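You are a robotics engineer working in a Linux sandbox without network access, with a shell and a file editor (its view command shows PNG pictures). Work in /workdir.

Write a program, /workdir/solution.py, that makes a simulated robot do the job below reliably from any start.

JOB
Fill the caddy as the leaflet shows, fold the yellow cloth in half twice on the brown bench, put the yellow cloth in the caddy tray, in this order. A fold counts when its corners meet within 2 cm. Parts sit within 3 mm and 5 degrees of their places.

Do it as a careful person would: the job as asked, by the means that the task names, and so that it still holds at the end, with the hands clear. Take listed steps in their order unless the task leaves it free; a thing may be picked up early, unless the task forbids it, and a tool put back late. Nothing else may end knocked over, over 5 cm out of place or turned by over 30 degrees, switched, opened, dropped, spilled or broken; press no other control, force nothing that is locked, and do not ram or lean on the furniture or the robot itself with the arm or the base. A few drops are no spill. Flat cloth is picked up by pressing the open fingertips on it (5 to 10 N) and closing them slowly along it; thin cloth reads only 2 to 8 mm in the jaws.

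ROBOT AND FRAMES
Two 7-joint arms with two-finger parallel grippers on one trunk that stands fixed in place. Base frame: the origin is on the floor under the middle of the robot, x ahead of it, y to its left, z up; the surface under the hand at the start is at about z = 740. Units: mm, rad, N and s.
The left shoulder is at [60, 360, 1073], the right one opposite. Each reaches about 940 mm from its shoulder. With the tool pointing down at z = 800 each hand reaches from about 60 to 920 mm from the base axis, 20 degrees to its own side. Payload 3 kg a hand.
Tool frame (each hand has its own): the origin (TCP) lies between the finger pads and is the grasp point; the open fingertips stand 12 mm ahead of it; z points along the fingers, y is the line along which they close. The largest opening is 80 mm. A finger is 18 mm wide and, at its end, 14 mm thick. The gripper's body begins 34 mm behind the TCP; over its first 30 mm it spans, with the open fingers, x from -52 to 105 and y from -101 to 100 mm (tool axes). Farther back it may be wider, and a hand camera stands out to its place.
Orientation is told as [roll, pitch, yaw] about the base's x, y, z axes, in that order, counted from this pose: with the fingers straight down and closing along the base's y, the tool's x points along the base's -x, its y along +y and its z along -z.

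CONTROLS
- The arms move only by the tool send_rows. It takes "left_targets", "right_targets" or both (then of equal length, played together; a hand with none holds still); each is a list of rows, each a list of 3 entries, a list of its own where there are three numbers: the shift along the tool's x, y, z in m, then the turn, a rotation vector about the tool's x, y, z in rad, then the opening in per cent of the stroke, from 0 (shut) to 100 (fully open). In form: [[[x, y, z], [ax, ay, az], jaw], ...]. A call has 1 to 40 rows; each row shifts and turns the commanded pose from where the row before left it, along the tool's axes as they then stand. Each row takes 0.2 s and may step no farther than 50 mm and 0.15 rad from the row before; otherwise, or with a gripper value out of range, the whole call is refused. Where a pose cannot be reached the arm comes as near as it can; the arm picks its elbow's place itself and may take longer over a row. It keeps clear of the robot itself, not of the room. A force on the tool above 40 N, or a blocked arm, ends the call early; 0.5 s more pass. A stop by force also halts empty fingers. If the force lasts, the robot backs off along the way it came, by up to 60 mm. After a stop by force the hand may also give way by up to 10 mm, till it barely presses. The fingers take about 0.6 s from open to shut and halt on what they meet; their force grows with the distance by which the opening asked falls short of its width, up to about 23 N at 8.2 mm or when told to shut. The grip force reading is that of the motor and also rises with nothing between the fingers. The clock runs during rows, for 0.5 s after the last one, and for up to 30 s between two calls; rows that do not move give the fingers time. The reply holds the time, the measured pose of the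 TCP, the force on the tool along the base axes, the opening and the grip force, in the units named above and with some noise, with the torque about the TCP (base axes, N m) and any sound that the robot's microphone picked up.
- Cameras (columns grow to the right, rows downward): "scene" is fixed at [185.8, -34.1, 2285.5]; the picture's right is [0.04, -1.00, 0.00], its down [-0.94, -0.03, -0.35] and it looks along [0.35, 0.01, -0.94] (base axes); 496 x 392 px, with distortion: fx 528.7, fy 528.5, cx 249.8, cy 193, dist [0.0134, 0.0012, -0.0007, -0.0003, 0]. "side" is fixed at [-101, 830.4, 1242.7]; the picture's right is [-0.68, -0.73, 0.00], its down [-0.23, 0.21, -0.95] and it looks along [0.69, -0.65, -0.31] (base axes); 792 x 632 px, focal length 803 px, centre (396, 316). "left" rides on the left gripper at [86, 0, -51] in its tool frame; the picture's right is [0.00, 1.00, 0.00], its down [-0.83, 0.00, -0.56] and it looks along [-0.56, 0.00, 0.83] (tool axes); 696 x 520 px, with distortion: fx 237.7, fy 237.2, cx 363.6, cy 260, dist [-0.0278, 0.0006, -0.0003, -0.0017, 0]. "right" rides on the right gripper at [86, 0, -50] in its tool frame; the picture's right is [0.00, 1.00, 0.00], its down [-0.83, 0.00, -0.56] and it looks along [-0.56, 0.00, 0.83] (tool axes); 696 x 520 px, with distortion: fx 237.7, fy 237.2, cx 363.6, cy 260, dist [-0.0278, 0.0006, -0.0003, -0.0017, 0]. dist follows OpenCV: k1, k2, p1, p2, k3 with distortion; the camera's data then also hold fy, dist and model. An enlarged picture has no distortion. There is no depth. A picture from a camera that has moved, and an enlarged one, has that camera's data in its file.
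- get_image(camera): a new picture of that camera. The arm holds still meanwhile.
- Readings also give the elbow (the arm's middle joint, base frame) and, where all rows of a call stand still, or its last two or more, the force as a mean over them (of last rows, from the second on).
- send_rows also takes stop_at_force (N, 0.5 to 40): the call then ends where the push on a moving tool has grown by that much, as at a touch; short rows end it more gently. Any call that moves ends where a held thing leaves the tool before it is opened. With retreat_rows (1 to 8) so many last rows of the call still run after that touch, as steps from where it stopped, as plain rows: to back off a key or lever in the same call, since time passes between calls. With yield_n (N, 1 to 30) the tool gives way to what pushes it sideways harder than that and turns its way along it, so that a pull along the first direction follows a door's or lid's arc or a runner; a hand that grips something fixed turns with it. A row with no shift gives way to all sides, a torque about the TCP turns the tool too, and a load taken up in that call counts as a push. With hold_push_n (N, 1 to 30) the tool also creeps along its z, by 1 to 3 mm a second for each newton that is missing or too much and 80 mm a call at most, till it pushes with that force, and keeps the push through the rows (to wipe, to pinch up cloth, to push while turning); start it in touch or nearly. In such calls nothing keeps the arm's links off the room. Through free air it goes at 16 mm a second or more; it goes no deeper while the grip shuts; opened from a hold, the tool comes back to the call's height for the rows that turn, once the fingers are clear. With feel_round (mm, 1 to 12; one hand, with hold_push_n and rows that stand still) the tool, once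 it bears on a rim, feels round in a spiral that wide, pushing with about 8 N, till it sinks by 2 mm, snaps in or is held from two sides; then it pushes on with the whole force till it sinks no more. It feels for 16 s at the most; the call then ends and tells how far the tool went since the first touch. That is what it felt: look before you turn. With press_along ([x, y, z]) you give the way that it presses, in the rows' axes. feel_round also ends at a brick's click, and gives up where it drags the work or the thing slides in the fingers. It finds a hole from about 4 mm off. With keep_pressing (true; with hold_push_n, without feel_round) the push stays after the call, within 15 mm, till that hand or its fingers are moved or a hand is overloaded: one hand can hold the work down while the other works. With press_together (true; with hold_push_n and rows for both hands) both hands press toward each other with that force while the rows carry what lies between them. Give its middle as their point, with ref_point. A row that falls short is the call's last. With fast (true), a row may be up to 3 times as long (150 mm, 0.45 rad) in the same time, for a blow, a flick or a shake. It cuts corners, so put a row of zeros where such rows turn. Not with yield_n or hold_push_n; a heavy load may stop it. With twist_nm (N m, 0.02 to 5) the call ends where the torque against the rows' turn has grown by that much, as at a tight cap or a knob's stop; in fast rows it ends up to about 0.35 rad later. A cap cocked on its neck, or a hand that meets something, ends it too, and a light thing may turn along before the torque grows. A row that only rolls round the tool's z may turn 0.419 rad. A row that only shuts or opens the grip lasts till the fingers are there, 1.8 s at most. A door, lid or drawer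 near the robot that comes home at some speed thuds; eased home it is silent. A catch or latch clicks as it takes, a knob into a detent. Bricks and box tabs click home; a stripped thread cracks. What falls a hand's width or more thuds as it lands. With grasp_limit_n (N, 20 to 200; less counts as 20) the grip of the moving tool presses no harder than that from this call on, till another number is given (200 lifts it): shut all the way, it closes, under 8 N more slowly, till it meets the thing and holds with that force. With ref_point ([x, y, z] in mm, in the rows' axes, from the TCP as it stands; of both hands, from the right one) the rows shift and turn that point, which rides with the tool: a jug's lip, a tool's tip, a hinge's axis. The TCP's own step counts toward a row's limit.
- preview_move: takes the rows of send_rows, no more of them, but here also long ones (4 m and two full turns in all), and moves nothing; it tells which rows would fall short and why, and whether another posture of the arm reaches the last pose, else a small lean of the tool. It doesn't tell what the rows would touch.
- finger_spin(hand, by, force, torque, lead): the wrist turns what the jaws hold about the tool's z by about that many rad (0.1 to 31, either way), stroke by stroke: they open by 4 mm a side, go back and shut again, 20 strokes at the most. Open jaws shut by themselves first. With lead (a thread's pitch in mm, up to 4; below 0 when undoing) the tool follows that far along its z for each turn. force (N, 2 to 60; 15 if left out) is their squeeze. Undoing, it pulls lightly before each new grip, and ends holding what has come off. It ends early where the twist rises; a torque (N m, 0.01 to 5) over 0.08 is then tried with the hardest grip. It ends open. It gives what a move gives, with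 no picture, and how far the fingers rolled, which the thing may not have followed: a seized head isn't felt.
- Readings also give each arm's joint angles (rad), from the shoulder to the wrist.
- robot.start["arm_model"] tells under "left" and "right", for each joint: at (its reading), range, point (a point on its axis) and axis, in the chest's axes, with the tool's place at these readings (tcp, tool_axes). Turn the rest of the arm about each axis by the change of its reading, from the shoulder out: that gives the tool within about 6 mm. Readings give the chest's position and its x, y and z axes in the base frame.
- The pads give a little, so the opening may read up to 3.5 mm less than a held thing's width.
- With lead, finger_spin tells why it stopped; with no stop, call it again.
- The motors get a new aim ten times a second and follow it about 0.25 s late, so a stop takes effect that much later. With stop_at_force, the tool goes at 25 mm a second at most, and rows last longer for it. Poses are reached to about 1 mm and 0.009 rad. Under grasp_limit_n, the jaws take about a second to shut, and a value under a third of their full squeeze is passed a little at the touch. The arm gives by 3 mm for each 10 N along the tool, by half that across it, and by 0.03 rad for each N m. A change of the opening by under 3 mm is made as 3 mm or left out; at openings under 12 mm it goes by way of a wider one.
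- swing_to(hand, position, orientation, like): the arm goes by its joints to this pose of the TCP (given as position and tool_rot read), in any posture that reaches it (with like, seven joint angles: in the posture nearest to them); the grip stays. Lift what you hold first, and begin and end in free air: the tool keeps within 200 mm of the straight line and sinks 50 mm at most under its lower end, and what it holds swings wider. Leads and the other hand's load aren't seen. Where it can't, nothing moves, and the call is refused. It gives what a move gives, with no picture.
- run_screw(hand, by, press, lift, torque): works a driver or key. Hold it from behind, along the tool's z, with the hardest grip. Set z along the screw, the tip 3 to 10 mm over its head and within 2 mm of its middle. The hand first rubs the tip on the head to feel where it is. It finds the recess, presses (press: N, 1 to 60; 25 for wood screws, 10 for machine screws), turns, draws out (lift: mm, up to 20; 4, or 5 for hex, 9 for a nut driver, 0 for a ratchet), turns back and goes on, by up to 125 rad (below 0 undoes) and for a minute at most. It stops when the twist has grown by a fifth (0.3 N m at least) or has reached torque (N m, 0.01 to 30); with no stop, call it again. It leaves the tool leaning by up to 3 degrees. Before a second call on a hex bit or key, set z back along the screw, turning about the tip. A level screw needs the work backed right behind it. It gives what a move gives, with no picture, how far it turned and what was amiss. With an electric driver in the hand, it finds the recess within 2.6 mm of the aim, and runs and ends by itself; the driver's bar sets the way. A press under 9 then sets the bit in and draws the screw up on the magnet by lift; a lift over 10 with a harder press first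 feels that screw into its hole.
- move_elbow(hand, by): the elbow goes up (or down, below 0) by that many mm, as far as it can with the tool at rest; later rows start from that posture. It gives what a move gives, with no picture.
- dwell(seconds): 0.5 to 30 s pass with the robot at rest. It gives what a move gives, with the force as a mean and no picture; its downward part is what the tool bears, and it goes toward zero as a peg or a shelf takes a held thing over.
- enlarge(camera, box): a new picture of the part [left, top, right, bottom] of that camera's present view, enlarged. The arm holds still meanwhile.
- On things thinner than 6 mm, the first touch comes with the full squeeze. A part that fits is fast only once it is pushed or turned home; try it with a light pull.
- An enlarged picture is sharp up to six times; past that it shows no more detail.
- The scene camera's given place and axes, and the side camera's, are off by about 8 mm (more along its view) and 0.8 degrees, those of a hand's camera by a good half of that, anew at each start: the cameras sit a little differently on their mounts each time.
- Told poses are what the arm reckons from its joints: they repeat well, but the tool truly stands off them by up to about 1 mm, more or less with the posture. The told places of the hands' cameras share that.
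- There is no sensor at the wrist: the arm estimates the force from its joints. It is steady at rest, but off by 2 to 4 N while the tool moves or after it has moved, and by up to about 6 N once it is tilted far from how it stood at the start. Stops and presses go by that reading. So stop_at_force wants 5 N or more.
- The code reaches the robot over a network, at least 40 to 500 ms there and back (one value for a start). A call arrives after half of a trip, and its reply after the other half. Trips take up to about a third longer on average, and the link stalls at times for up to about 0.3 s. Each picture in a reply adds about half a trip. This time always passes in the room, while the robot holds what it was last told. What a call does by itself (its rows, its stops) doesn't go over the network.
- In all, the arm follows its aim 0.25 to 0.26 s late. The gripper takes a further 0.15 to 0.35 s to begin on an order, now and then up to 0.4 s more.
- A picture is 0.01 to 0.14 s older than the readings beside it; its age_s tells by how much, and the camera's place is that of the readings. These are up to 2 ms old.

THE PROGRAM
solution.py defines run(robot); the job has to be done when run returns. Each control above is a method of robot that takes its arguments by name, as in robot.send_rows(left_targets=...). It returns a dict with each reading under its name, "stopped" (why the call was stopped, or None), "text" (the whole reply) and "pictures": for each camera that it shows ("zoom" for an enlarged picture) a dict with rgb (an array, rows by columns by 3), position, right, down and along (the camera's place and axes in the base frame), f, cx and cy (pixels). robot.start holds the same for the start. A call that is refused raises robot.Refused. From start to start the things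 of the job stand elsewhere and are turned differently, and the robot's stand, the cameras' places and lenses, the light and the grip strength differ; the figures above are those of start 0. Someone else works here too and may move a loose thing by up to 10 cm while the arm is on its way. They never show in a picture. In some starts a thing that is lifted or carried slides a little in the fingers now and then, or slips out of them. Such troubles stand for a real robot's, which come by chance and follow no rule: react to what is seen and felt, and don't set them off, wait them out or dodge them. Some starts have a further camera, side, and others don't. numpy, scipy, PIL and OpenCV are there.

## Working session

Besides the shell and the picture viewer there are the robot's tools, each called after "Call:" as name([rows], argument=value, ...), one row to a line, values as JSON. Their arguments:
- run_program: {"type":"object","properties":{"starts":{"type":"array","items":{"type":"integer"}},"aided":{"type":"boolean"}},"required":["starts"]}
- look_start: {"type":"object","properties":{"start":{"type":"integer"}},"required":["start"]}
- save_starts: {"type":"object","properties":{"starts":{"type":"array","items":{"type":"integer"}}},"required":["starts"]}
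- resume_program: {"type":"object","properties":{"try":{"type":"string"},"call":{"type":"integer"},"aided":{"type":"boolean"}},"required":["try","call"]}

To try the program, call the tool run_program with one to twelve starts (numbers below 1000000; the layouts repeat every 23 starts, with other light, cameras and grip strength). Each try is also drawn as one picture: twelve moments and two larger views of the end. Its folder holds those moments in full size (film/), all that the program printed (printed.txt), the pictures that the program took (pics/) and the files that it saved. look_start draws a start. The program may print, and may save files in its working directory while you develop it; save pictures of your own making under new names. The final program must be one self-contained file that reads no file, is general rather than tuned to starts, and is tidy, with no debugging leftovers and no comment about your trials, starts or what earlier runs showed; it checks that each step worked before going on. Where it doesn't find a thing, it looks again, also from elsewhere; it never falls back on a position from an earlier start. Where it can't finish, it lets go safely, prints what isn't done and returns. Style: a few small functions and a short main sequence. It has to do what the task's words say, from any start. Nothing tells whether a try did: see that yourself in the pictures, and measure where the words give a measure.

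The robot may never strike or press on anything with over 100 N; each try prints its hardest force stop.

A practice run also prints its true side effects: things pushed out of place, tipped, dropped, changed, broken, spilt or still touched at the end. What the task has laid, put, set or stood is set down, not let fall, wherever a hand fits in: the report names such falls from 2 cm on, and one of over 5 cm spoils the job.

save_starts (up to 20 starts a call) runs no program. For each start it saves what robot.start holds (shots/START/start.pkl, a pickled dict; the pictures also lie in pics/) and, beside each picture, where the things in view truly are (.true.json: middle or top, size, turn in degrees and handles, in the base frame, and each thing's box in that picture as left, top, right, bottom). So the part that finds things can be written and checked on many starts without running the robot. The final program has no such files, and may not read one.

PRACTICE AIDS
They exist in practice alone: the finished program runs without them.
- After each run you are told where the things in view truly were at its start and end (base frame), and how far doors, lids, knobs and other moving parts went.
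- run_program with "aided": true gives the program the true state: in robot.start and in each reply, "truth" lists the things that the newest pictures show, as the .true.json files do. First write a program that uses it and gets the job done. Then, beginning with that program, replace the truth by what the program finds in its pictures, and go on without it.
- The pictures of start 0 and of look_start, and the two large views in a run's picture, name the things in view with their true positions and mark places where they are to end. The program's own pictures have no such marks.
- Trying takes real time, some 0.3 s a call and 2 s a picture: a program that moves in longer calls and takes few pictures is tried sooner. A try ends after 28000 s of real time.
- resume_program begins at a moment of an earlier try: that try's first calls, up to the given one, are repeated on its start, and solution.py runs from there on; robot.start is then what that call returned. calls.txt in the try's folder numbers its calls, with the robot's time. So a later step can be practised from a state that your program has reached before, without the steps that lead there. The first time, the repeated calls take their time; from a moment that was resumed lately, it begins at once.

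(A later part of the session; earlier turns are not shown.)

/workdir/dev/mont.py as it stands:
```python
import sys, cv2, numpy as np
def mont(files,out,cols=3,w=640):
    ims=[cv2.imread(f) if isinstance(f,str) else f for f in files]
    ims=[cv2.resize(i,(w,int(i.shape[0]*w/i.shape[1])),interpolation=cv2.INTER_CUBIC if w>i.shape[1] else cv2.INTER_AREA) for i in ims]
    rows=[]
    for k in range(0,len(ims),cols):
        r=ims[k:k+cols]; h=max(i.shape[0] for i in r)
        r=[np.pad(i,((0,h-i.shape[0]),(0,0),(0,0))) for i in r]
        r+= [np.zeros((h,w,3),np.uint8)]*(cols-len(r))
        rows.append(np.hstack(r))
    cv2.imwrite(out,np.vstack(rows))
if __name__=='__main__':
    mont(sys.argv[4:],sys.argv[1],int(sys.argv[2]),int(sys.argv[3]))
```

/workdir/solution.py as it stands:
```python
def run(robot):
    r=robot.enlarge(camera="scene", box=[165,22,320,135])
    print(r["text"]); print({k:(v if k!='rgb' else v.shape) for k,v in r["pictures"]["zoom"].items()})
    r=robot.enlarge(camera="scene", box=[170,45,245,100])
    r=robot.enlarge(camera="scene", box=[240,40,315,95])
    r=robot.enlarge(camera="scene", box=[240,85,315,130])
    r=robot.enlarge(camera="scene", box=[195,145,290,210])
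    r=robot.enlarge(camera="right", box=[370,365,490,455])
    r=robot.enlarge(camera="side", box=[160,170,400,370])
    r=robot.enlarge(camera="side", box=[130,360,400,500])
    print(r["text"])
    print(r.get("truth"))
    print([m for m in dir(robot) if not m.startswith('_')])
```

View /workdir/dev/m.png

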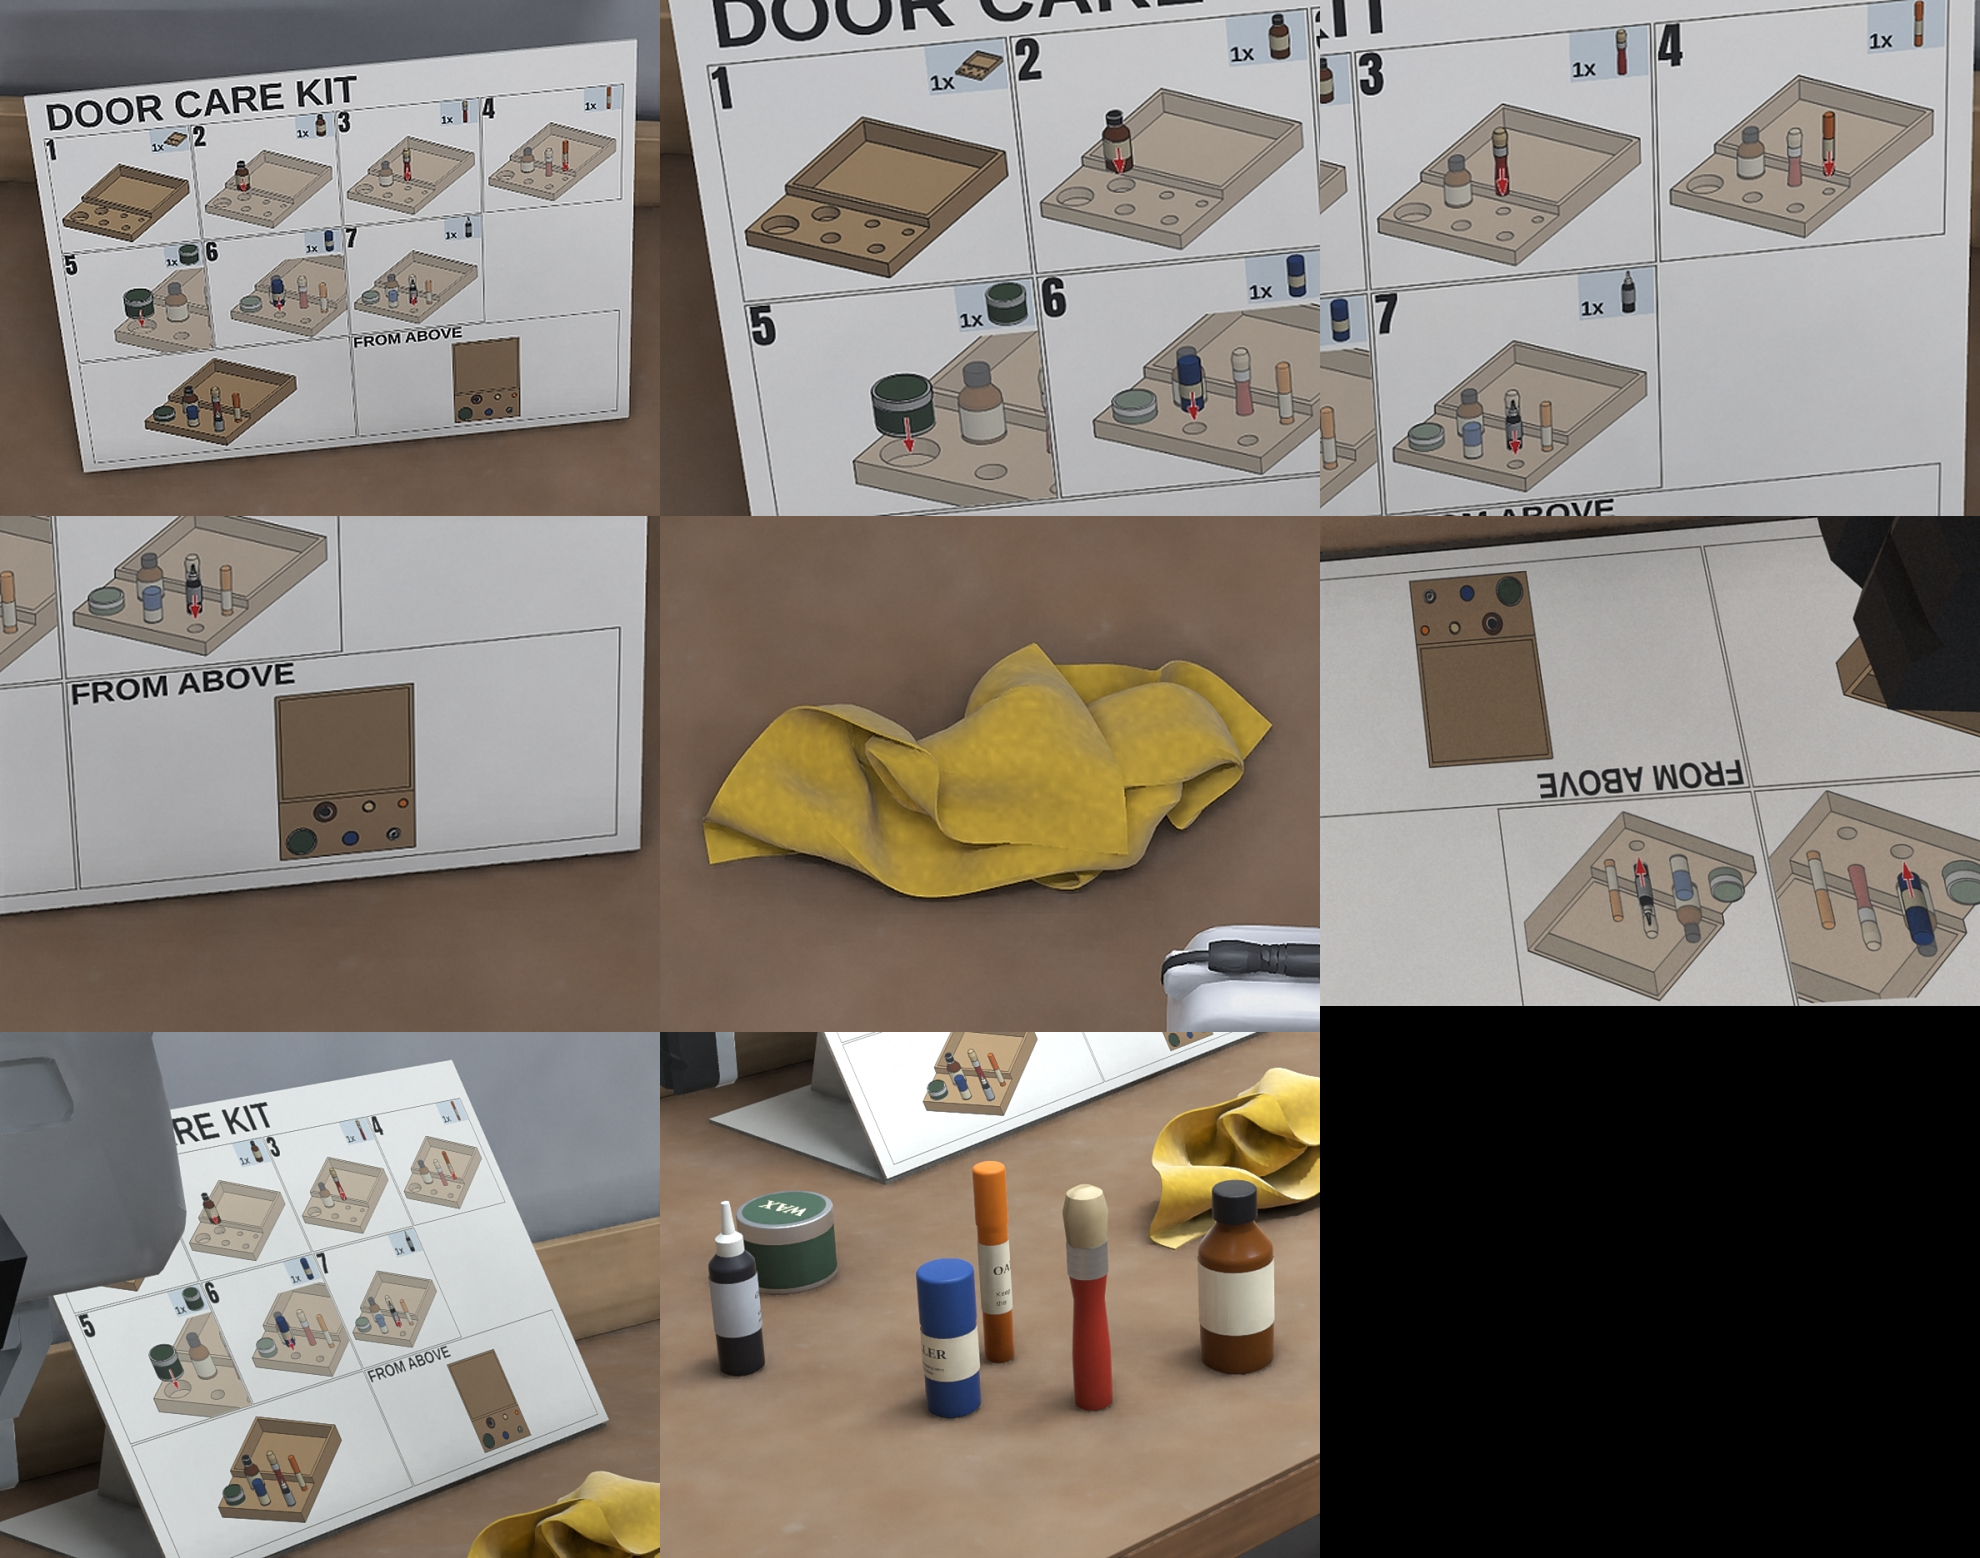

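```bash
cd /workdir; cat > dev/core.py <<'E'
import cv2
import numpy as np
from scipy.spatial.transform import Rotation

HANDS = ("left", "right")
DOWN = np.diag([-1.0, 1.0, -1.0])
UP = np.array([0.0, 0.0, 1.0])


def vec(*a):
    return np.array(a, float)


def unit(v):
    return v / (np.linalg.norm(v) + 1e-12)


def turn(rotvec):
    return Rotation.from_rotvec(rotvec).as_matrix()


def aim(yaw=0.0, tilt=0.0, roll=0.0):
    """Tool axes: fingers down, leaning forward by tilt, then turned about the vertical by yaw."""
    return turn(yaw * UP) @ turn([0, -tilt, 0]) @ turn([roll, 0, 0]) @ DOWN


class Bot:
    def __init__(self, robot):
        self.robot = robot
        self.state = dict(robot.start)
        self.jaw = {h: min(100.0, self.gap(h) / 0.8) for h in HANDS}

    def call(self, name, **args):
        reply = getattr(self.robot, name)(**args)
        self.state.update(reply)
        return reply

    def pos(self, hand):
        return vec(*self.state[hand + "_position"])

    def rot(self, hand):
        return Rotation.from_euler("xyz", self.state[hand + "_tool_rot"]).as_matrix() @ DOWN

    def gap(self, hand):
        return self.state[hand + "_finger_gap"]

    def force(self, hand):
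        return vec(*self.state[hand + "_ft_force"])

    def rows(self, paths, step, spin):
        """paths: {hand: [(position, axes, opening in mm), ...]}; None keeps a value."""
        now = {h: (self.pos(h), self.rot(h), self.jaw[h]) for h in paths}
        rows = {h: [] for h in paths}
        for k in range(max(len(p) for p in paths.values())):
            legs, n = {}, 1
            for h, path in paths.items():
                p0, r0, j0 = now[h]
                p, r, mm = path[min(k, len(path) - 1)]
                p = p0 if p is None else np.asarray(p, float)
                r = r0 if r is None else r
                w = Rotation.from_matrix(r0.T @ r).as_rotvec()
                legs[h] = p0, r0, p - p0, w
                now[h] = p, r, j0 if mm is None else float(np.clip(mm / 0.8, 0, 100))
                n = max(n, int(np.ceil(max(np.linalg.norm(p - p0) / step, np.linalg.norm(w) / spin))))
            for h, (p0, r0, d, w) in legs.items():
                for i in range(n):
                    shift = (r0 @ turn(w * i / n)).T @ d / n / 1000
                    rows[h].append([shift.tolist(), (w / n).tolist(), now[h][2]])
        return rows

    def play(self, rows, **options):
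        for i in range(0, len(next(iter(rows.values()))), 40):
            part = {h: r[i:i + 40] for h, r in rows.items()}
            reply = self.call("send_rows", **{h + "_targets": r for h, r in part.items()}, **options)
            self.jaw.update({h: r[-1][2] for h, r in part.items()})
            if reply["stopped"]:
                break
        return reply

    def both(self, paths, step=40.0, spin=0.14, **options):
        return self.play(self.rows(paths, step, spin), **options)

    def move(self, hand, *path, **options):
        return self.both({hand: path}, **options)

    def grip(self, hand, mm, rows=1, **options):
        jaws = np.linspace(self.jaw[hand], mm / 0.8, rows + 1)[1:]
        return self.play({hand: [[[0, 0, 0], [0, 0, 0], float(j)] for j in jaws]}, **options)
E
cat > dev/dbg.py <<'E'


def cloth_truth(bot):
    for t in bot.state.get("truth") or []:
        if t["name"] == "yellow cloth":
            return t


def show(bot, tag, hands=HANDS):
    s = bot.state
    print(tag, "t", s["time_s"], "stop", s["stopped"], *[f"| {h[0]} {s[h+'_position']} rot {s[h+'_tool_rot']} gap {s[h+'_finger_gap']} F {s[h+'_ft_force']}" for h in hands])
    t = cloth_truth(bot)
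    if t:
        print("    cloth", [[int(x) for x in c] for c in t["own_corners"]], "open", t["lies_open"], "top", t["top_z"])
E
cat > dev/e1.py <<'E'

import time
def run(robot):
    bot=Bot(robot)
    t0=time.time()
    r=bot.both({"right":[(vec(560,-300,1050),aim(),None)],"left":[(vec(600,250,1050),aim(),None)]})
    print(r["text"]); print(list(r["pictures"]), list(r)); show(bot,"a"); print(time.time()-t0)
    r=bot.move("left",(vec(752,125,900),aim(),40))
    show(bot,"b"); print(time.time()-t0)
    bot.call("get_image",camera="left")
    r=bot.move("left",(vec(765,125,775),aim(),40))
    r=bot.move("left",(vec(765,125,745),aim(),40),step=5,stop_at_force=6)
    print(r["text"]);show(bot,"c"); print(time.time()-t0)
    bot.call("get_image",camera="left")
    r=bot.grip("left",0,rows=10,hold_push_n=7)
    print(r["text"]);show(bot,"d"); print(time.time()-t0)
    bot.call("get_image",camera="left")
    r=bot.move("left",(vec(765,125,900),aim(),None),(vec(680,0,1200),aim(),None),step=25)
    show(bot,"e"); print(time.time()-t0)
    bot.call("dwell",seconds=2)
    bot.call("get_image",camera="side")
    bot.call("get_image",camera="left")
    show(bot,"f"); print(time.time()-t0)
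E
cat dev/core.py dev/dbg.py dev/e1.py > solution.py
```

```text
(no output)
```

Call:
run_program(starts=[0], aided=true)

```text
start 0: the program ran to its end; ended at 28 s after 12 calls; force stops 0; side effects: ck cloth is still touched; picture: runs/004_start0/film.png
truly, at the start (base frame, mm): door oil bottle middle [622.0, 206.0, 790.0], turned 21.0 degrees; round wax brush middle [636.0, 292.0, 800.0], turned -100.0 degrees; touch-up pen middle [712.0, 299.0, 796.0], turned -69.0 degrees; small wax tin middle [884.0, 330.0, 761.0], turned 20.0 degrees; filler stick middle [683.0, 347.0, 779.0], turned 173.0 degrees; lock graphite puffer middle [798.0, 406.0, 788.0], turned -1.0 degrees; yellow cloth middle [791.0, 4.0, 765.0], its own corners [[752.0, -11.0, 741.0], [830.0, -107.0, 746.0], [752.0, -44.0, 779.0], [753.0, 143.0, 741.0]], 20% lying open; brown bench top [871.0, 0.0, 740.0], turned -90.0 degrees; caddy tray top [790.0, -320.0, 748.0], turned -90.0 degrees; plywood caddy middle [730.0, -320.0, 762.0], turned -90.0 degrees
truly, at the end (base frame, mm): door oil bottle middle [622.0, 206.0, 790.0], turned 21.0 degrees; round wax brush middle [636.0, 292.0, 800.0], turned -100.0 degrees; touch-up pen middle [712.0, 299.0, 796.0], turned -69.0 degrees; small wax tin middle [884.0, 330.0, 761.0], turned 20.0 degrees; filler stick middle [683.0, 347.0, 779.0], turned 173.0 degrees; lock graphite puffer middle [798.0, 406.0, 788.0], turned -1.0 degrees; yellow cloth middle [696.0, -1.0, 1013.0], its own corners [[632.0, 21.0, 888.0], [743.0, 34.0, 823.0], [654.0, -32.0, 1018.0], [650.0, 31.0, 1171.0]], 14% lying open; brown bench top [871.0, 0.0, 740.0], turned -90.0 degrees; caddy tray top [790.0, -320.0, 748.0], turned -90.0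 degrees; plywood caddy middle [730.0, -320.0, 762.0], turned -90.0 degrees
t joints allow a turn about the tool's z of: [4.363, -1.92]
chest position: [-0.1, 0.2, 1072.8]
chest axes: [[1.0, 0.0, 0.0001], [0.0, 1.0, 0.0], [-0.0001, 0.0, 1.0]]
stopped in row 6 (left hand): the force on the tool changed by as much as was asked; the commanded pose now lies on the row's line, as far along as the tool got
c t 10.9 stop stopped in row 6 (left hand): the force on the tool changed by as much as was asked; the commanded pose now lies on the row's line, as far along as the tool got | l [765.7, 124.4, 755.9] rot [0.002, -0.004, 0.003] gap 40.0 F [2.0, 0.3, 2.9] | r [559.6, -300.2, 1049.3] rot [0.0, 0.001, 0.002] gap 79.9 F [0.8, 1.0, -0.3]
    cloth [[752, -11, 741], [830, -107, 747], [758, -42, 784], [754, 143, 741]] open 0.21 top 796.0
23.193251609802246
time_s: 19.1
left_position: [766.2, 124.9, 755.6]
left_tool_rot: [0.0, -0.004, 0.002]
left_ft_force: [1.5, 0.6, 7.6]
left_mean force: [1.36, 0.23, 6.94]
left_torque: [-0.09, -0.09, -0.08]
left_finger_gap: 5.7
left_grip_force: 4.6
left_joint angles: [0.023, 1.114, 0.431, 1.234, -0.501, 0.894, 0.553]
left_elbow: [376.1, 318.1, 1144.8]
right_position: [559.4, -300.2, 1049.4]
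right_tool_rot: [0.0, 0.001, 0.002]
right_ft_force: [0.8, 1.1, -0.3]
right_mean force: [0.85, 1.04, -0.31]
right_torque: [-0.12, 0.02, 0.11]
right_finger_gap: 79.9
right_grip_force: 0.1
right_joint angles: [0.162, -0.106, -0.042, 2.253, -0.005, 0.997, 0.12]
right_elbow: [107.9, -355.9, 1396.0]
left joints allow a turn about the tool's z of: [4.363, -1.92]
chest position: [-0.2, 0.2, 1072.8]
chest axes: [[1.0, 0.0, 0.0002], [0.0, 1.0, 0.0], [-0.0002, 0.0, 1.0]]
d t 19.1 stop None | l [766.2, 124.9, 755.6] rot [0.0, -0.004, 0.002] gap 5.7 F [1.5, 0.6, 7.6] | r [559.4, -300.2, 1049.4] rot [0.0, 0.001, 0.002] gap 79.9 F [0.8, 1.1, -0.3]
    cloth [[753, -5, 741], [828, -107, 749], [762, -28, 786], [744, 132, 741]] open 0.21 top 795.0
56.89874053001404
e t 24.2 stop None | l [680.4, -0.5, 1194.8] rot [0.002, 0.005, 0.0] gap 2.4 F [0.6, 0.6, -1.1] | r [559.8, -299.9, 1049.2] rot [0.0, 0.001, 0.002] gap 79.9 F [-0.1, 1.1, 0.0]
    cloth [[624, 32, 892], [737, -21, 820], [638, -7, 1018], [651, 29, 1165]] open 0.14 top 1200.0
80.05495405197144
f t 26.9 stop None | l [679.9, -1.0, 1195.8] rot [0.002, 0.004, 0.0] gap 2.4 F [0.7, 0.1, 0.1] | r [559.6, -300.1, 1049.3] rot [0.0, 0.001, 0.002] gap 79.9 F [-0.5, 1.2, 0.2]
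    cloth [[633, 18, 888], [738, 31, 822], [657, -37, 1017], [650, 31, 1171]] open 0.13 top 1201.0
91.81738138198853
```

```bash
cd /workdir; ls runs; ls runs/*4_start0/pics
```

```text
003_start0
004_start0
000_left.json
000_left.png
000_right.json
000_right.png
000_scene.json
000_scene.png
000_side.json
000_side.png
004_left.json
004_left.png
007_left.json
007_left.png
010_left.json
010_left.png
014_side.json
014_side.png
015_left.json
015_left.png
```

```bash
cd /workdir; head -c 2500 runs/004_start0/printed.txt; cat runs/004_start0/calls.txt; python3 dev/mont.py dev/m.png 3 600 runs/004_start0/pics/0{04,07,10,14,15}*.png
```

```text
time_s: 3.3
left_position: [599.9, 249.2, 1050.0]
left_tool_rot: [0.002, 0.002, 0.003]
left_ft_force: [0.4, 0.9, 0.5]
left_torque: [-0.1, 0.21, -0.2]
left_finger_gap: 79.9
left_grip_force: 0.1
left_joint angles: [-0.429, 0.042, 0.639, 2.084, -0.03, 1.026, 0.227]
left_elbow: [153.0, 348.0, 1385.9]
right_position: [559.3, -299.9, 1049.6]
right_tool_rot: [0.0, 0.0, 0.002]
right_ft_force: [-0.1, 0.7, 1.1]
right_torque: [-0.2, 0.1, -0.01]
right_finger_gap: 79.9
right_grip_force: 0.1
right_joint angles: [0.162, -0.108, -0.042, 2.253, -0.005, 0.997, 0.12]
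right_elbow: [107.9, -355.9, 1396.0]
left joints allow a turn about the tool's z of: [3.84, -1.745]
right joints allow a turn about the tool's z of: [1.92, -3.665]
chest position: [-0.1, 0.3, 1072.8]
chest axes: [[1.0, -0.0001, 0.0001], [0.0001, 1.0, -0.0001], [-0.0001, 0.0001, 1.0]]
[] ['stopped', 'text', 'time_s', 'left_position', 'left_tool_rot', 'left_ft_force', 'left_torque', 'left_finger_gap', 'left_grip_force', 'left_joint angles', 'left_elbow', 'right_position', 'right_tool_rot', 'right_ft_force', 'right_torque', 'right_finger_gap', 'right_grip_force', 'right_joint angles', 'right_elbow', "left joints allow a turn about the tool's z of", "right joints allow a turn about the tool's z of", 'chest position', 'chest axes', 'truth', 'pictures']
a t 3.3 stop None | l [599.9, 249.2, 1050.0] rot [0.002, 0.002, 0.003] gap 79.9 F [0.4, 0.9, 0.5] | r [559.3, -299.9, 1049.6] rot [0.0, 0.0, 0.002] gap 79.9 F [-0.1, 0.7, 1.1]
    cloth [[752, -11, 741], [830, -107, 746], [752, -44, 779], [753, 143, 741]] open 0.2 top 808.0
3.6542820930480957
b t 6.3 stop None | l [751.6, 125.1, 901.4] rot [-0.002, 0.002, 0.002] gap 40.0 F [1.2, 0.6, 0.6] | r [559.6, -300.1, 1049.3] rot [0.0, 0.001, 0.002] gap 79.9 F [-0.1, 0.2, -0.7]
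    cloth [[752, -11, 741], [830, -107, 746], [752, -44, 779], [753, 143, 741]] open 0.2 top 808.0
6.793067216873169
time_s: 10.9
left_position: [765.7, 124.4, 755.9]
left_tool_rot: [0.002, -0.004, 0.003]
left_ft_force: [2.0, 0.3, 2.9]
left_torque: [-0.1, 0.28, -0.19]
left_finger_gap: 40.0
left_grip_force: 0.0
left_joint angles: [0.023, 1.114, 0.433, 1.234, -0.506, 0.897, 0.559]
left_elbow: [376.1, 318.1, 1144.8]
right_position: [559.6, -300.2, 1049.3]
right_tool_rot: [0.0, 0.001, 0.002]
right_ft_force: [0.8, 1.0, -0.3]
right_torque: [-0.12, 0.02, 0.1]
right_finger_gap: 79.9
right_grip_force: 0.0
right_joint angles: [0.162, -0.106, -0.042, 2.253, -0.005, 0.997, 0.12]
right_elbow: [107.9, -355.9, 1396.0]
l1 3.3 s send_rows
2 6.3 s send_rows
3 6.5 s get_image
4 8.9 s send_rows
5 10.9 s send_rows
6 11.2 s get_image
7 19.1 s send_rows
8 19.4 s get_image
9 24.2 s send_rows
10 26.9 s dwell
11 27.2 s get_image
12 27.6 s get_image
```

View /workdir/dev/m.png

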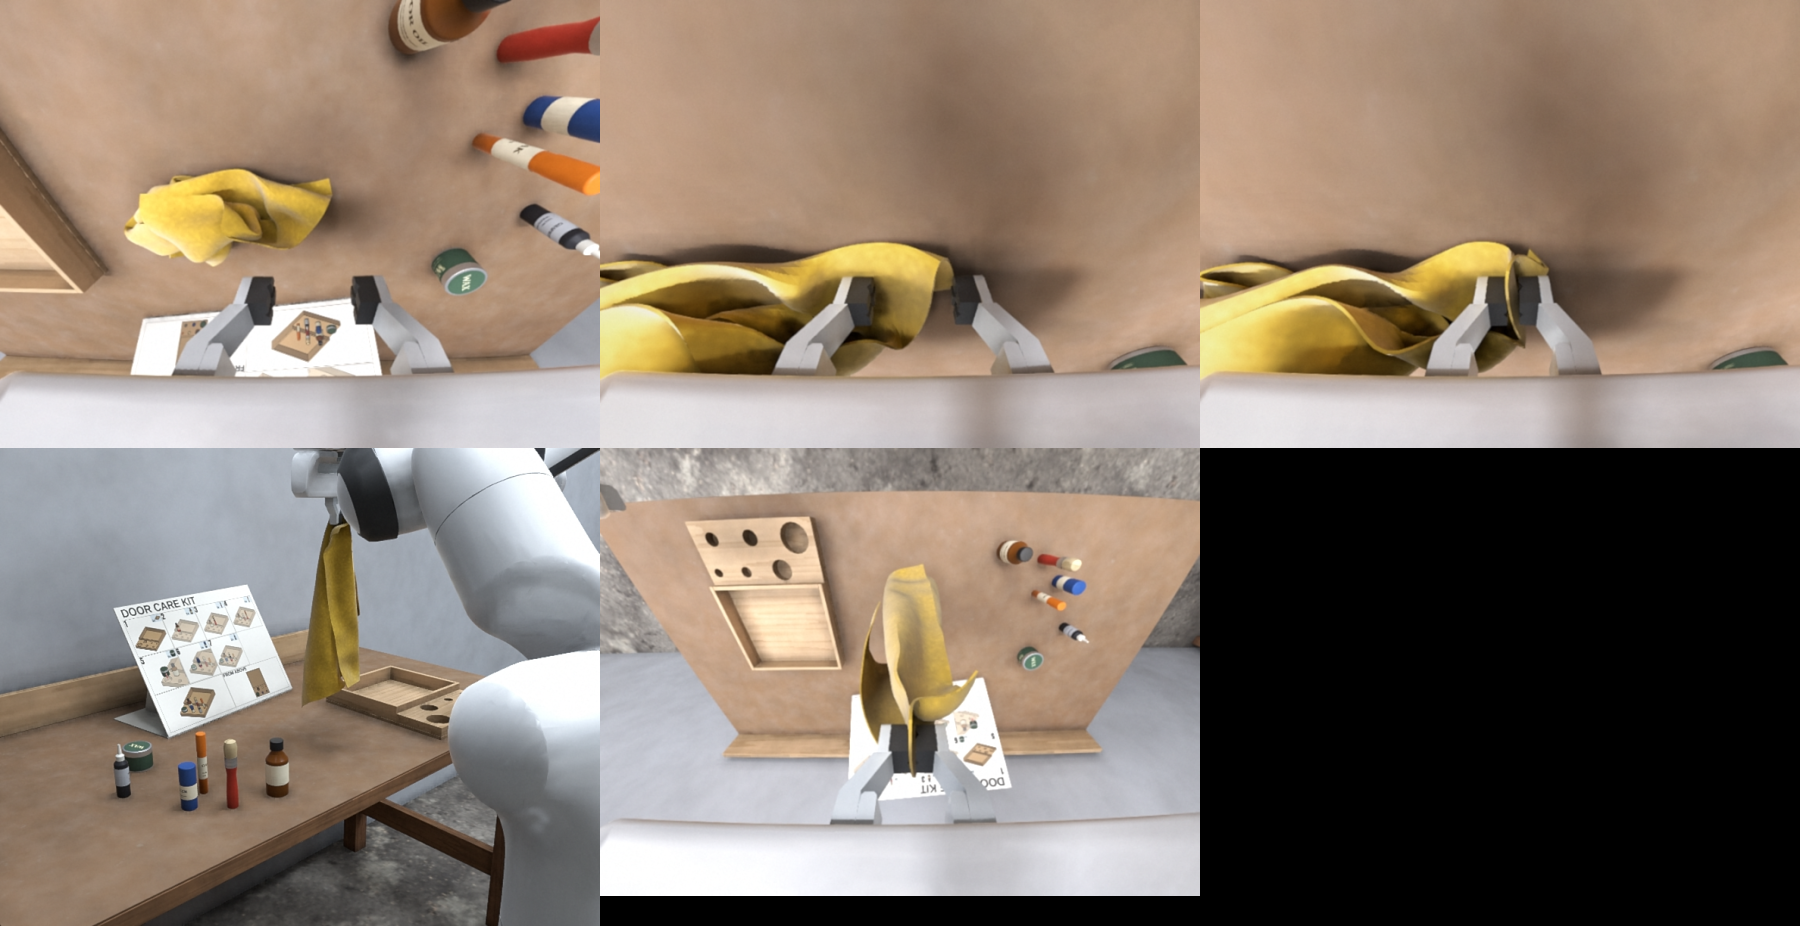

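```bash
cd /workdir; cat >> dev/core.py <<'E'


class View:
    """A picture with its camera model; mount is the correction of a hand camera's told place."""

    def __init__(self, picture, mount=np.zeros(6)):
        self.picture = picture
        self.rgb = picture["rgb"]
        told = np.column_stack([picture[k] for k in ("right", "down", "along")])
        self.axes = told @ turn(mount[3:])
        self.eye = picture["position"] + told @ mount[:3]
        self.K = np.array([[picture["f"], 0, picture["cx"]], [0, picture.get("fy", picture["f"]), picture["cy"]], [0, 0, 1]])
        self.dist = np.asarray(picture.get("dist", np.zeros(5)), float)

    def pixels(self, points):
        c = (np.asarray(points, float) - self.eye) @ self.axes
        z = np.maximum(c[..., 2], 1e-3)
        x, y = np.clip(c[..., 0] / z, -3, 3), np.clip(c[..., 1] / z, -3, 3)
        k1, k2, p1, p2, k3 = self.dist
        s = x * x + y * y
        g = 1 + s * (k1 + s * (k2 + s * k3))
        u = x * g + 2 * p1 * x * y + p2 * (s + 2 * x * x)
        v = y * g + p1 * (s + 2 * y * y) + 2 * p2 * x * y
        return np.stack([u * self.K[0, 0] + self.K[0, 2], v * self.K[1, 1] + self.K[1, 2]], -1)

    def rays(self, pixels):
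        n = cv2.undistortPoints(np.asarray(pixels, float).reshape(-1, 1, 2), self.K, self.dist)[:, 0]
        return np.column_stack([n, np.ones(len(n))]) @ self.axes.T

    def on_level(self, pixels, z):
        d = self.rays(pixels)
        return self.eye + d * ((z - self.eye[2]) / d[:, 2])[:, None]
E
cat >> dev/dbg.py <<'E'


def truth(bot, key):
    for t in bot.state["truth"]:
        if t["name"].endswith(key):
            return t


def dump(name, obj):
    import pickle
    pickle.dump(obj, open(name + ".pkl", "wb"))
E
cat > dev/e2.py <<'E'

import time
def run(robot):
    bot=Bot(robot)
    t0=time.time(); print(t0)
    T={t["name"].split()[-1]:t for t in robot.start["truth"]}
    log=[]
    def snap(h,tag,box=None):
        r=bot.call("enlarge",camera=h,box=box) if box else bot.call("get_image",camera=h)
        log.append(dict(tag=tag,hand=h,pic=r["pictures"]["zoom" if box else h],pos=bot.pos(h),rot=bot.rot(h),truth=r["truth"]))
        return log[-1]["pic"]
    bot.both({"right":[(vec(680,-330,1100),aim(),None)],"left":[(vec(680,330,1100),aim(),None)]})
    snap("left","survey");snap("right","survey")
    T.update({t["name"].split()[-1]:t for l in log for t in l["truth"]})
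    c=vec(*T["caddy"]["centre"]); holes=vec(c[0]-105,c[1],770)
    it=np.mean([T[k]["centre"] for k in ("bottle","brush","pen","tin","stick","puffer") if k in T],0); it[0]=min(it[0],700)
    for yaw,tilt,h in ((0,0,130),(1.0,0,200),(-1.0,0,200)):
        R=aim(yaw,tilt)
        bot.both({"right":[(holes+vec(0,0,h)+turn(yaw*UP)@vec(30,0,0),R,None)],"left":[(vec(it[0],it[1],800+h)+turn(yaw*UP)@vec(0,0,0),R,None)]})
        show(bot,"v")
        snap("left","cal");snap("right","cal")
        snap("right","calz",[190,90,540,350])
    dump("log",dict(log=log,T=T))
    print(time.time()-t0,time.time())
E
cat dev/core.py dev/dbg.py dev/e2.py > solution.py
```

```text
(no output)
```

Call:
run_program(starts=[0,1,5,7,13,18], aided=true)

```text
start 0: the program ran to its end; ended at 16 s after 15 calls; force stops 0; side effects: none; picture: runs/005_start0/film.png
truly, at the start (base frame, mm): door oil bottle middle [622.0, 206.0, 790.0], turned 21.0 degrees; round wax brush middle [636.0, 292.0, 800.0], turned -100.0 degrees; touch-up pen middle [712.0, 299.0, 796.0], turned -69.0 degrees; small wax tin middle [884.0, 330.0, 761.0], turned 20.0 degrees; filler stick middle [683.0, 347.0, 779.0], turned 173.0 degrees; lock graphite puffer middle [798.0, 406.0, 788.0], turned -1.0 degrees; yellow cloth middle [791.0, 4.0, 765.0], its own corners [[752.0, -11.0, 741.0], [830.0, -107.0, 746.0], [752.0, -44.0, 779.0], [753.0, 143.0, 741.0]], 20% lying open; brown bench top [871.0, 0.0, 740.0], turned -90.0 degrees; caddy tray top [790.0, -320.0, 748.0], turned -90.0 degrees; plywood caddy middle [730.0, -320.0, 762.0], turned -90.0 degrees
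truly, at the end (base frame, mm): door oil bottle middle [622.0, 206.0, 790.0], turned 21.0 degrees; round wax brush middle [636.0, 292.0, 800.0], turned -100.0 degrees; touch-up pen middle [712.0, 299.0, 796.0], turned -69.0 degrees; small wax tin middle [884.0, 330.0, 761.0], turned 20.0 degrees; filler stick middle [683.0, 347.0, 779.0], turned 173.0 degrees; lock graphite puffer middle [798.0, 406.0, 788.0], turned -1.0 degrees; yellow cloth middle [791.0, 4.0, 765.0], its own corners [[752.0, -11.0, 741.0], [830.0, -107.0, 746.0], [752.0, -44.0, 779.0], [753.0, 143.0, 741.0]], 20% lying open; brown bench top [871.0, 0.0, 740.0], turned -90.0 degrees; caddy tray top [790.0, -320.0, 748.0], turned -90.0 degrees; plywood caddy middle [730.0, -320.0, 762.0], turned -90.0 degrees
1798361324.7456136
v t 5.9 stop None | l [700.8, 313.7, 929.2] rot [-0.002, 0.0, 0.002] gap 79.9 F [1.4, 0.5, 0.3] | r [655.2, -320.8, 900.3] rot [0.0, 0.001, 0.002] gap 79.9 F [-0.1, 0.1, 0.0]
    cloth [[752, -11, 741], [830, -107, 746], [752, -44, 779], [753, 143, 741]] open 0.2 top 808.0
v t 9.5 stop None | l [699.8, 313.8, 999.5] rot [0.0, 0.002, 0.998] gap 79.9 F [0.5, -0.6, 0.8] | r [641.8, -295.2, 970.2] rot [0.002, 0.002, 1.0] gap 79.9 F [-0.6, -1.9, -0.5]
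    cloth [[752, -11, 741], [830, -107, 746], [752, -44, 779], [753, 143, 741]] open 0.2 top 808.0
v t 14.4 stop None | l [699.9, 313.5, 999.7] rot [0.003, 0.002, -1.003] gap 79.9 F [1.7, -0.1, -0.2] | r [640.1, -344.7, 969.6] rot [-0.002, -0.005, -1.005] gap 79.9 F [0.0, 0.5, 0.6]
    cloth [[752, -11, 741], [830, -107, 746], [752, -44, 779], [753, 143, 741]] open 0.2 top 808.0
27.313894510269165 1798361352.0595107

start 1: the program ran to its end; ended at 14 s after 15 calls; force stops 0; side effects: none; picture: runs/005_start1/film.png
truly, at the start (base frame, mm): door oil bottle middle [587.0, 335.0, 790.0], turned 36.0 degrees; round wax brush middle [849.0, 415.0, 800.0], turned -83.0 degrees; touch-up pen middle [739.0, 313.0, 796.0], turned -101.0 degrees; small wax tin middle [785.0, 642.0, 761.0], turned 128.0 degrees; filler stick middle [945.0, 463.0, 779.0], turned -108.0 degrees; lock graphite puffer middle [665.0, 331.0, 788.0], turned -121.0 degrees; yellow cloth middle [746.0, 227.0, 760.0], its own corners [[691.0, 232.0, 741.0], [744.0, 120.0, 741.0], [753.0, 212.0, 796.0], [802.0, 356.0, 741.0]], 25% lying open; brown bench top [871.0, 150.0, 740.0], turned -90.0 degrees; caddy tray top [790.0, -170.0, 748.0], turned -90.0 degrees; plywood caddy middle [730.0, -170.0, 762.0], turned -90.0 degrees
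truly, at the end (base frame, mm): door oil bottle middle [587.0, 335.0, 790.0], turned 36.0 degrees; round wax brush middle [849.0, 415.0, 800.0], turned -83.0 degrees; touch-up pen middle [739.0, 313.0, 796.0], turned -101.0 degrees; small wax tin middle [785.0, 642.0, 761.0], turned 128.0 degrees; filler stick middle [945.0, 463.0, 779.0], turned -108.0 degrees; lock graphite puffer middle [665.0, 331.0, 788.0], turned -121.0 degrees; yellow cloth middle [746.0, 227.0, 760.0], its own corners [[691.0, 232.0, 741.0], [744.0, 120.0, 741.0], [753.0, 212.0, 796.0], [802.0, 356.0, 741.0]], 25% lying open; brown bench top [871.0, 150.0, 740.0], turned -90.0 degrees; caddy tray top [790.0, -170.0, 748.0], turned -90.0 degrees; plywood caddy middle [730.0, -170.0, 762.0], turned -90.0 degrees; leaflet middle [1034.0, 186.0, 873.0], turned -94.0 degrees
1798361325.1783872
v t 5.6 stop None | l [701.9, 414.2, 930.4] rot [0.0, -0.004, 0.0] gap 80.1 F [0.5, 0.4, -0.2] | r [654.0, -171.7, 900.0] rot [0.0, 0.0, -0.002] gap 80.1 F [-0.1, 1.0, -1.9]
    cloth [[691, 232, 741], [744, 120, 741], [753, 212, 796], [802, 356, 741]] open 0.25 top 801.0
v t 9.1 stop None | l [699.3, 417.6, 999.8] rot [0.0, 0.0, 1.0] gap 80.1 F [0.3, -0.2, -1.5] | r [641.2, -145.2, 970.6] rot [0.0, 0.0, 1.003] gap 80.1 F [0.0, 1.5, 0.4]
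    cloth [[691, 232, 741], [744, 120, 741], [753, 212, 796], [802, 356, 741]] open 0.25 top 801.0
v t 13.2 stop None | l [700.0, 417.0, 999.2] rot [-0.005, -0.002, -1.002] gap 80.1 F [0.2, -0.1, -0.8] | r [641.3, -195.3, 970.2] rot [0.004, 0.0, -0.998] gap 80.1 F [-0.7, 0.6, -0.7]
    cloth [[691, 232, 741], [744, 120, 741], [753, 212, 796], [802, 356, 741]] open 0.25 top 801.0
26.431612491607666 1798361351.6100023

start 5: the program ran to its end; ended at 12 s after 15 calls; force stops 0; side effects: none; picture: runs/005_start5/film.png
truly, at the start (base frame, mm): door oil bottle middle [827.0, 321.0, 790.0], turned 24.0 degrees; round wax brush middle [752.0, 148.0, 800.0], turned -89.0 degrees; touch-up pen middle [706.0, 103.0, 796.0], turned -119.0 degrees; small wax tin middle [887.0, 171.0, 761.0], turned 95.0 degrees; filler stick middle [674.0, -3.0, 779.0], turned 170.0 degrees; lock graphite puffer middle [660.0, 357.0, 788.0], turned -116.0 degrees; yellow cloth middle [824.0, -110.0, 764.0], its own corners [[766.0, -104.0, 743.0], [788.0, -232.0, 741.0], [801.0, -138.0, 808.0], [848.0, 10.0, 741.0]], 21% lying open; brown bench top [871.0, -150.0, 740.0], turned -90.0 degrees; caddy tray top [790.0, -470.0, 748.0], turned -90.0 degrees; plywood caddy middle [730.0, -470.0, 762.0], turned -90.0 degrees
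truly, at the end (base frame, mm): door oil bottle middle [827.0, 321.0, 790.0], turned 24.0 degrees; round wax brush middle [752.0, 148.0, 800.0], turned -89.0 degrees; touch-up pen middle [706.0, 103.0, 796.0], turned -119.0 degrees; small wax tin middle [887.0, 171.0, 761.0], turned 95.0 degrees; filler stick middle [674.0, -3.0, 779.0], turned 170.0 degrees; lock graphite puffer middle [660.0, 357.0, 788.0], turned -116.0 degrees; yellow cloth middle [824.0, -110.0, 764.0], its own corners [[766.0, -104.0, 743.0], [788.0, -232.0, 741.0], [801.0, -138.0, 808.0], [848.0, 10.0, 741.0]], 21% lying open; brown bench top [871.0, -150.0, 740.0], turned -90.0 degrees; caddy tray top [790.0, -470.0, 748.0], turned -90.0 degrees; plywood caddy middle [730.0, -470.0, 762.0], turned -90.0 degrees
1798361325.6882539
v t 4.0 stop None | l [699.9, 184.0, 929.9] rot [0.002, 0.0, 0.0] gap 80.1 F [-0.3, 1.3, 0.8] | r [655.2, -468.9, 900.8] rot [0.001, -0.002, 0.0] gap 80.1 F [-1.7, 0.8, 1.0]
    cloth [[766, -104, 743], [788, -232, 741], [801, -138, 808], [848, 10, 741]] open 0.21 top 810.0
v t 7.2 stop None | l [700.3, 182.7, 1000.4] rot [0.002, -0.002, 1.003] gap 80.1 F [0.0, -0.9, 0.8] | r [641.4, -444.8, 968.9] rot [0.0, -0.002, 0.998] gap 80.1 F [-1.4, 0.3, -0.9]
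    cloth [[766, -104, 743], [788, -232, 741], [801, -138, 808], [848, 10, 741]] open 0.21 top 810.0
v t 11.5 stop None | l [700.1, 182.5, 1000.1] rot [0.0, 0.002, -1.002] gap 80.1 F [-0.5, -1.1, 1.5] | r [641.2, -494.8, 970.0] rot [-0.001, -0.002, -0.998] gap 80.1 F [0.3, 0.8, 0.4]
    cloth [[766, -104, 743], [788, -232, 741], [801, -138, 808], [848, 10, 741]] open 0.21 top 810.0
23.913053512573242 1798361349.6013103

start 7: the program ran to its end; ended at 15 s after 15 calls; force stops 0; side effects: none; picture: runs/005_start7/film.png
truly, at the start (base frame, mm): door oil bottle middle [708.0, 239.0, 790.0], turned -61.0 degrees; round wax brush middle [823.0, 245.0, 800.0], turned -53.0 degrees; touch-up pen middle [794.0, 165.0, 796.0], turned -64.0 degrees; small wax tin middle [932.0, 228.0, 761.0], turned 172.0 degrees; filler stick middle [565.0, 262.0, 779.0], turned -127.0 degrees; lock graphite puffer middle [663.0, 86.0, 788.0], turned 143.0 degrees; yellow cloth middle [796.0, -79.0, 766.0], its own corners [[746.0, -61.0, 747.0], [756.0, -187.0, 741.0], [731.0, -101.0, 759.0], [780.0, 44.0, 741.0]], 20% lying open; brown bench top [871.0, -150.0, 740.0], turned -90.0 degrees; caddy tray top [790.0, -470.0, 748.0], turned -90.0 degrees; plywood caddy middle [730.0, -470.0, 762.0], turned -90.0 degrees
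truly, at the end (base frame, mm): door oil bottle middle [708.0, 239.0, 790.0], turned -61.0 degrees; round wax brush middle [823.0, 245.0, 800.0], turned -53.0 degrees; touch-up pen middle [794.0, 165.0, 796.0], turned -64.0 degrees; small wax tin middle [932.0, 228.0, 761.0], turned 172.0 degrees; filler stick middle [565.0, 262.0, 779.0], turned -127.0 degrees; lock graphite puffer middle [663.0, 86.0, 788.0], turned 143.0 degrees; yellow cloth middle [796.0, -79.0, 766.0], its own corners [[746.0, -61.0, 747.0], [756.0, -187.0, 741.0], [731.0, -101.0, 759.0], [780.0, 44.0, 741.0]], 20% lying open; brown bench top [871.0, -150.0, 740.0], turned -90.0 degrees; caddy tray top [790.0, -470.0, 748.0], turned -90.0 degrees; plywood caddy middle [730.0, -470.0, 762.0], turned -90.0 degrees
1798361326.0871367
v t 4.9 stop None | l [700.3, 204.8, 929.3] rot [0.002, 0.0, 0.0] gap 80.0 F [0.5, 1.8, -0.6] | r [656.3, -469.7, 899.3] rot [0.002, 0.0, 0.0] gap 80.0 F [0.7, 0.8, -0.2]
    cloth [[746, -61, 747], [756, -187, 741], [731, -101, 759], [780, 44, 741]] open 0.2 top 814.0
v t 8.5 stop None | l [699.4, 203.1, 999.4] rot [-0.002, 0.002, 1.002] gap 80.0 F [0.2, 0.3, -1.8] | r [640.8, -445.4, 969.7] rot [0.002, -0.004, 1.005] gap 80.0 F [1.2, -0.3, -1.2]
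    cloth [[746, -61, 747], [756, -187, 741], [731, -101, 759], [780, 44, 741]] open 0.2 top 814.0
v t 13.5 stop None | l [701.5, 205.0, 998.8] rot [0.0, 0.005, -1.004] gap 80.0 F [-0.4, 0.6, -2.3] | r [641.3, -494.5, 969.7] rot [-0.004, -0.002, -1.005] gap 80.0 F [-0.5, 0.9, -1.2]
    cloth [[746, -61, 747], [756, -187, 741], [731, -101, 759], [780, 44, 741]] open 0.2 top 814.0
25.34315848350525 1798361351.430298

start 13: the program ran to its end; ended at 17 s after 15 calls; force stops 0; side effects: none; picture: runs/005_start13/film.png
truly, at the start (base frame, mm): door oil bottle middle [816.0, 440.0, 790.0], turned 172.0 degrees; round wax brush middle [861.0, 506.0, 800.0], turned -51.0 degrees; touch-up pen middle [744.0, 389.0, 796.0], turned -126.0 degrees; small wax tin middle [565.0, 453.0, 761.0], turned -119.0 degrees; filler stick middle [720.0, 521.0, 779.0], turned 25.0 degrees; lock graphite puffer middle [674.0, 582.0, 788.0], turned -133.0 degrees; yellow cloth middle [723.0, 199.0, 766.0], its own corners [[676.0, 191.0, 747.0], [703.0, 75.0, 741.0], [670.0, 160.0, 741.0], [735.0, 333.0, 741.0]], 18% lying open; brown bench top [871.0, 150.0, 740.0], turned -90.0 degrees; caddy tray top [790.0, -170.0, 748.0], turned -90.0 degrees; plywood caddy middle [730.0, -170.0, 762.0], turned -90.0 degrees
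truly, at the end (base frame, mm): door oil bottle middle [816.0, 440.0, 790.0], turned 172.0 degrees; round wax brush middle [861.0, 506.0, 800.0], turned -51.0 degrees; touch-up pen middle [744.0, 389.0, 796.0], turned -126.0 degrees; small wax tin middle [565.0, 453.0, 761.0], turned -119.0 degrees; filler stick middle [720.0, 521.0, 779.0], turned 25.0 degrees; lock graphite puffer middle [674.0, 582.0, 788.0], turned -133.0 degrees; yellow cloth middle [723.0, 199.0, 766.0], its own corners [[676.0, 191.0, 747.0], [703.0, 75.0, 741.0], [670.0, 160.0, 741.0], [735.0, 333.0, 741.0]], 18% lying open; brown bench top [871.0, 150.0, 740.0], turned -90.0 degrees; caddy tray top [790.0, -170.0, 748.0], turned -90.0 degrees; plywood caddy middle [730.0, -170.0, 762.0], turned -90.0 degrees
1798361326.7224267
v t 7.2 stop None | l [700.8, 480.2, 929.8] rot [0.0, -0.003, 0.0] gap 80.0 F [0.4, 0.0, -1.1] | r [655.1, -171.4, 900.1] rot [0.0, -0.001, 0.0] gap 80.0 F [-1.0, 0.1, -0.7]
    cloth [[676, 191, 747], [703, 75, 741], [670, 160, 741], [735, 333, 741]] open 0.18 top 824.0
v t 11.3 stop None | l [699.5, 483.1, 1000.4] rot [-0.004, -0.001, 1.0] gap 80.0 F [0.9, -1.5, 0.7] | r [641.0, -143.6, 968.7] rot [-0.003, 0.002, 0.999] gap 80.0 F [-0.2, -0.2, -0.5]
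    cloth [[676, 191, 747], [703, 75, 741], [670, 160, 741], [735, 333, 741]] open 0.18 top 824.0
v t 16.1 stop None | l [699.7, 481.2, 1000.2] rot [0.0, 0.002, -1.004] gap 80.0 F [1.3, -1.0, 0.2] | r [641.5, -195.3, 970.2] rot [0.0, 0.003, -1.007] gap 80.0 F [0.4, 0.3, -0.4]
    cloth [[676, 191, 747], [703, 75, 741], [670, 160, 741], [735, 333, 741]] open 0.18 top 824.0
28.230992555618286 1798361354.9534216

start 18: the program ran to its end; ended at 20 s after 15 calls; force stops 0; side effects: none; picture: runs/005_start18/film.png
truly, at the start (base frame, mm): door oil bottle middle [765.0, 155.0, 790.0], turned -111.0 degrees; round wax brush middle [778.0, 39.0, 800.0], turned -121.0 degrees; touch-up pen middle [684.0, -129.0, 796.0], turned -83.0 degrees; small wax tin middle [774.0, -84.0, 761.0], turned -4.0 degrees; filler stick middle [615.0, -69.0, 779.0], turned 54.0 degrees; lock graphite puffer middle [854.0, 17.0, 788.0], turned 108.0 degrees; yellow cloth middle [747.0, -298.0, 766.0], its own corners [[696.0, -299.0, 743.0], [745.0, -418.0, 741.0], [705.0, -345.0, 800.0], [769.0, -152.0, 741.0]], 20% lying open; brown bench top [871.0, -350.0, 740.0], turned -90.0 degrees; caddy tray top [790.0, -670.0, 748.0], turned -90.0 degrees; plywood caddy middle [730.0, -670.0, 762.0], turned -90.0 degrees
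truly, at the end (base frame, mm): door oil bottle middle [765.0, 155.0, 790.0], turned -111.0 degrees; round wax brush middle [778.0, 39.0, 800.0], turned -121.0 degrees; touch-up pen middle [684.0, -129.0, 796.0], turned -83.0 degrees; small wax tin middle [774.0, -84.0, 761.0], turned -4.0 degrees; filler stick middle [615.0, -69.0, 779.0], turned 54.0 degrees; lock graphite puffer middle [854.0, 17.0, 788.0], turned 108.0 degrees; yellow cloth middle [747.0, -298.0, 766.0], its own corners [[696.0, -299.0, 743.0], [745.0, -418.0, 741.0], [705.0, -345.0, 800.0], [769.0, -152.0, 741.0]], 20% lying open; brown bench top [871.0, -350.0, 740.0], turned -90.0 degrees; caddy tray top [790.0, -670.0, 748.0], turned -90.0 degrees; plywood caddy middle [730.0, -670.0, 762.0], turned -90.0 degrees
1798361327.2434452
v t 8.0 stop None | l [700.7, -11.6, 929.6] rot [0.0, 0.0, 0.0] gap 80.0 F [0.3, -0.6, -0.5] | r [656.6, -667.8, 900.8] rot [-0.003, -0.002, 0.0] gap 80.0 F [-2.4, -0.6, -1.2]
    cloth [[696, -299, 743], [745, -418, 741], [705, -345, 800], [769, -152, 741]] open 0.2 top 808.0
v t 12.6 stop None | l [699.7, -10.0, 1000.3] rot [0.0, -0.003, 1.0] gap 80.0 F [0.2, -1.0, -1.7] | r [640.5, -646.8, 970.1] rot [-0.002, -0.002, 0.995] gap 80.0 F [-1.1, 1.3, -0.7]
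    cloth [[696, -299, 743], [745, -418, 741], [705, -345, 800], [769, -152, 741]] open 0.2 top 808.0
v t 18.0 stop None | l [700.1, -11.8, 999.9] rot [-0.002, 0.0, -1.0] gap 80.0 F [-2.0, 1.0, 0.1] | r [641.6, -694.9, 970.3] rot [-0.003, 0.005, -0.994] gap 80.0 F [-0.6, 1.2, -1.4]
    cloth [[696, -299, 743], [745, -418, 741], [705, -345, 800], [769, -152, 741]] open 0.2 top 808.0
27.487077236175537 1798361354.7305264
```

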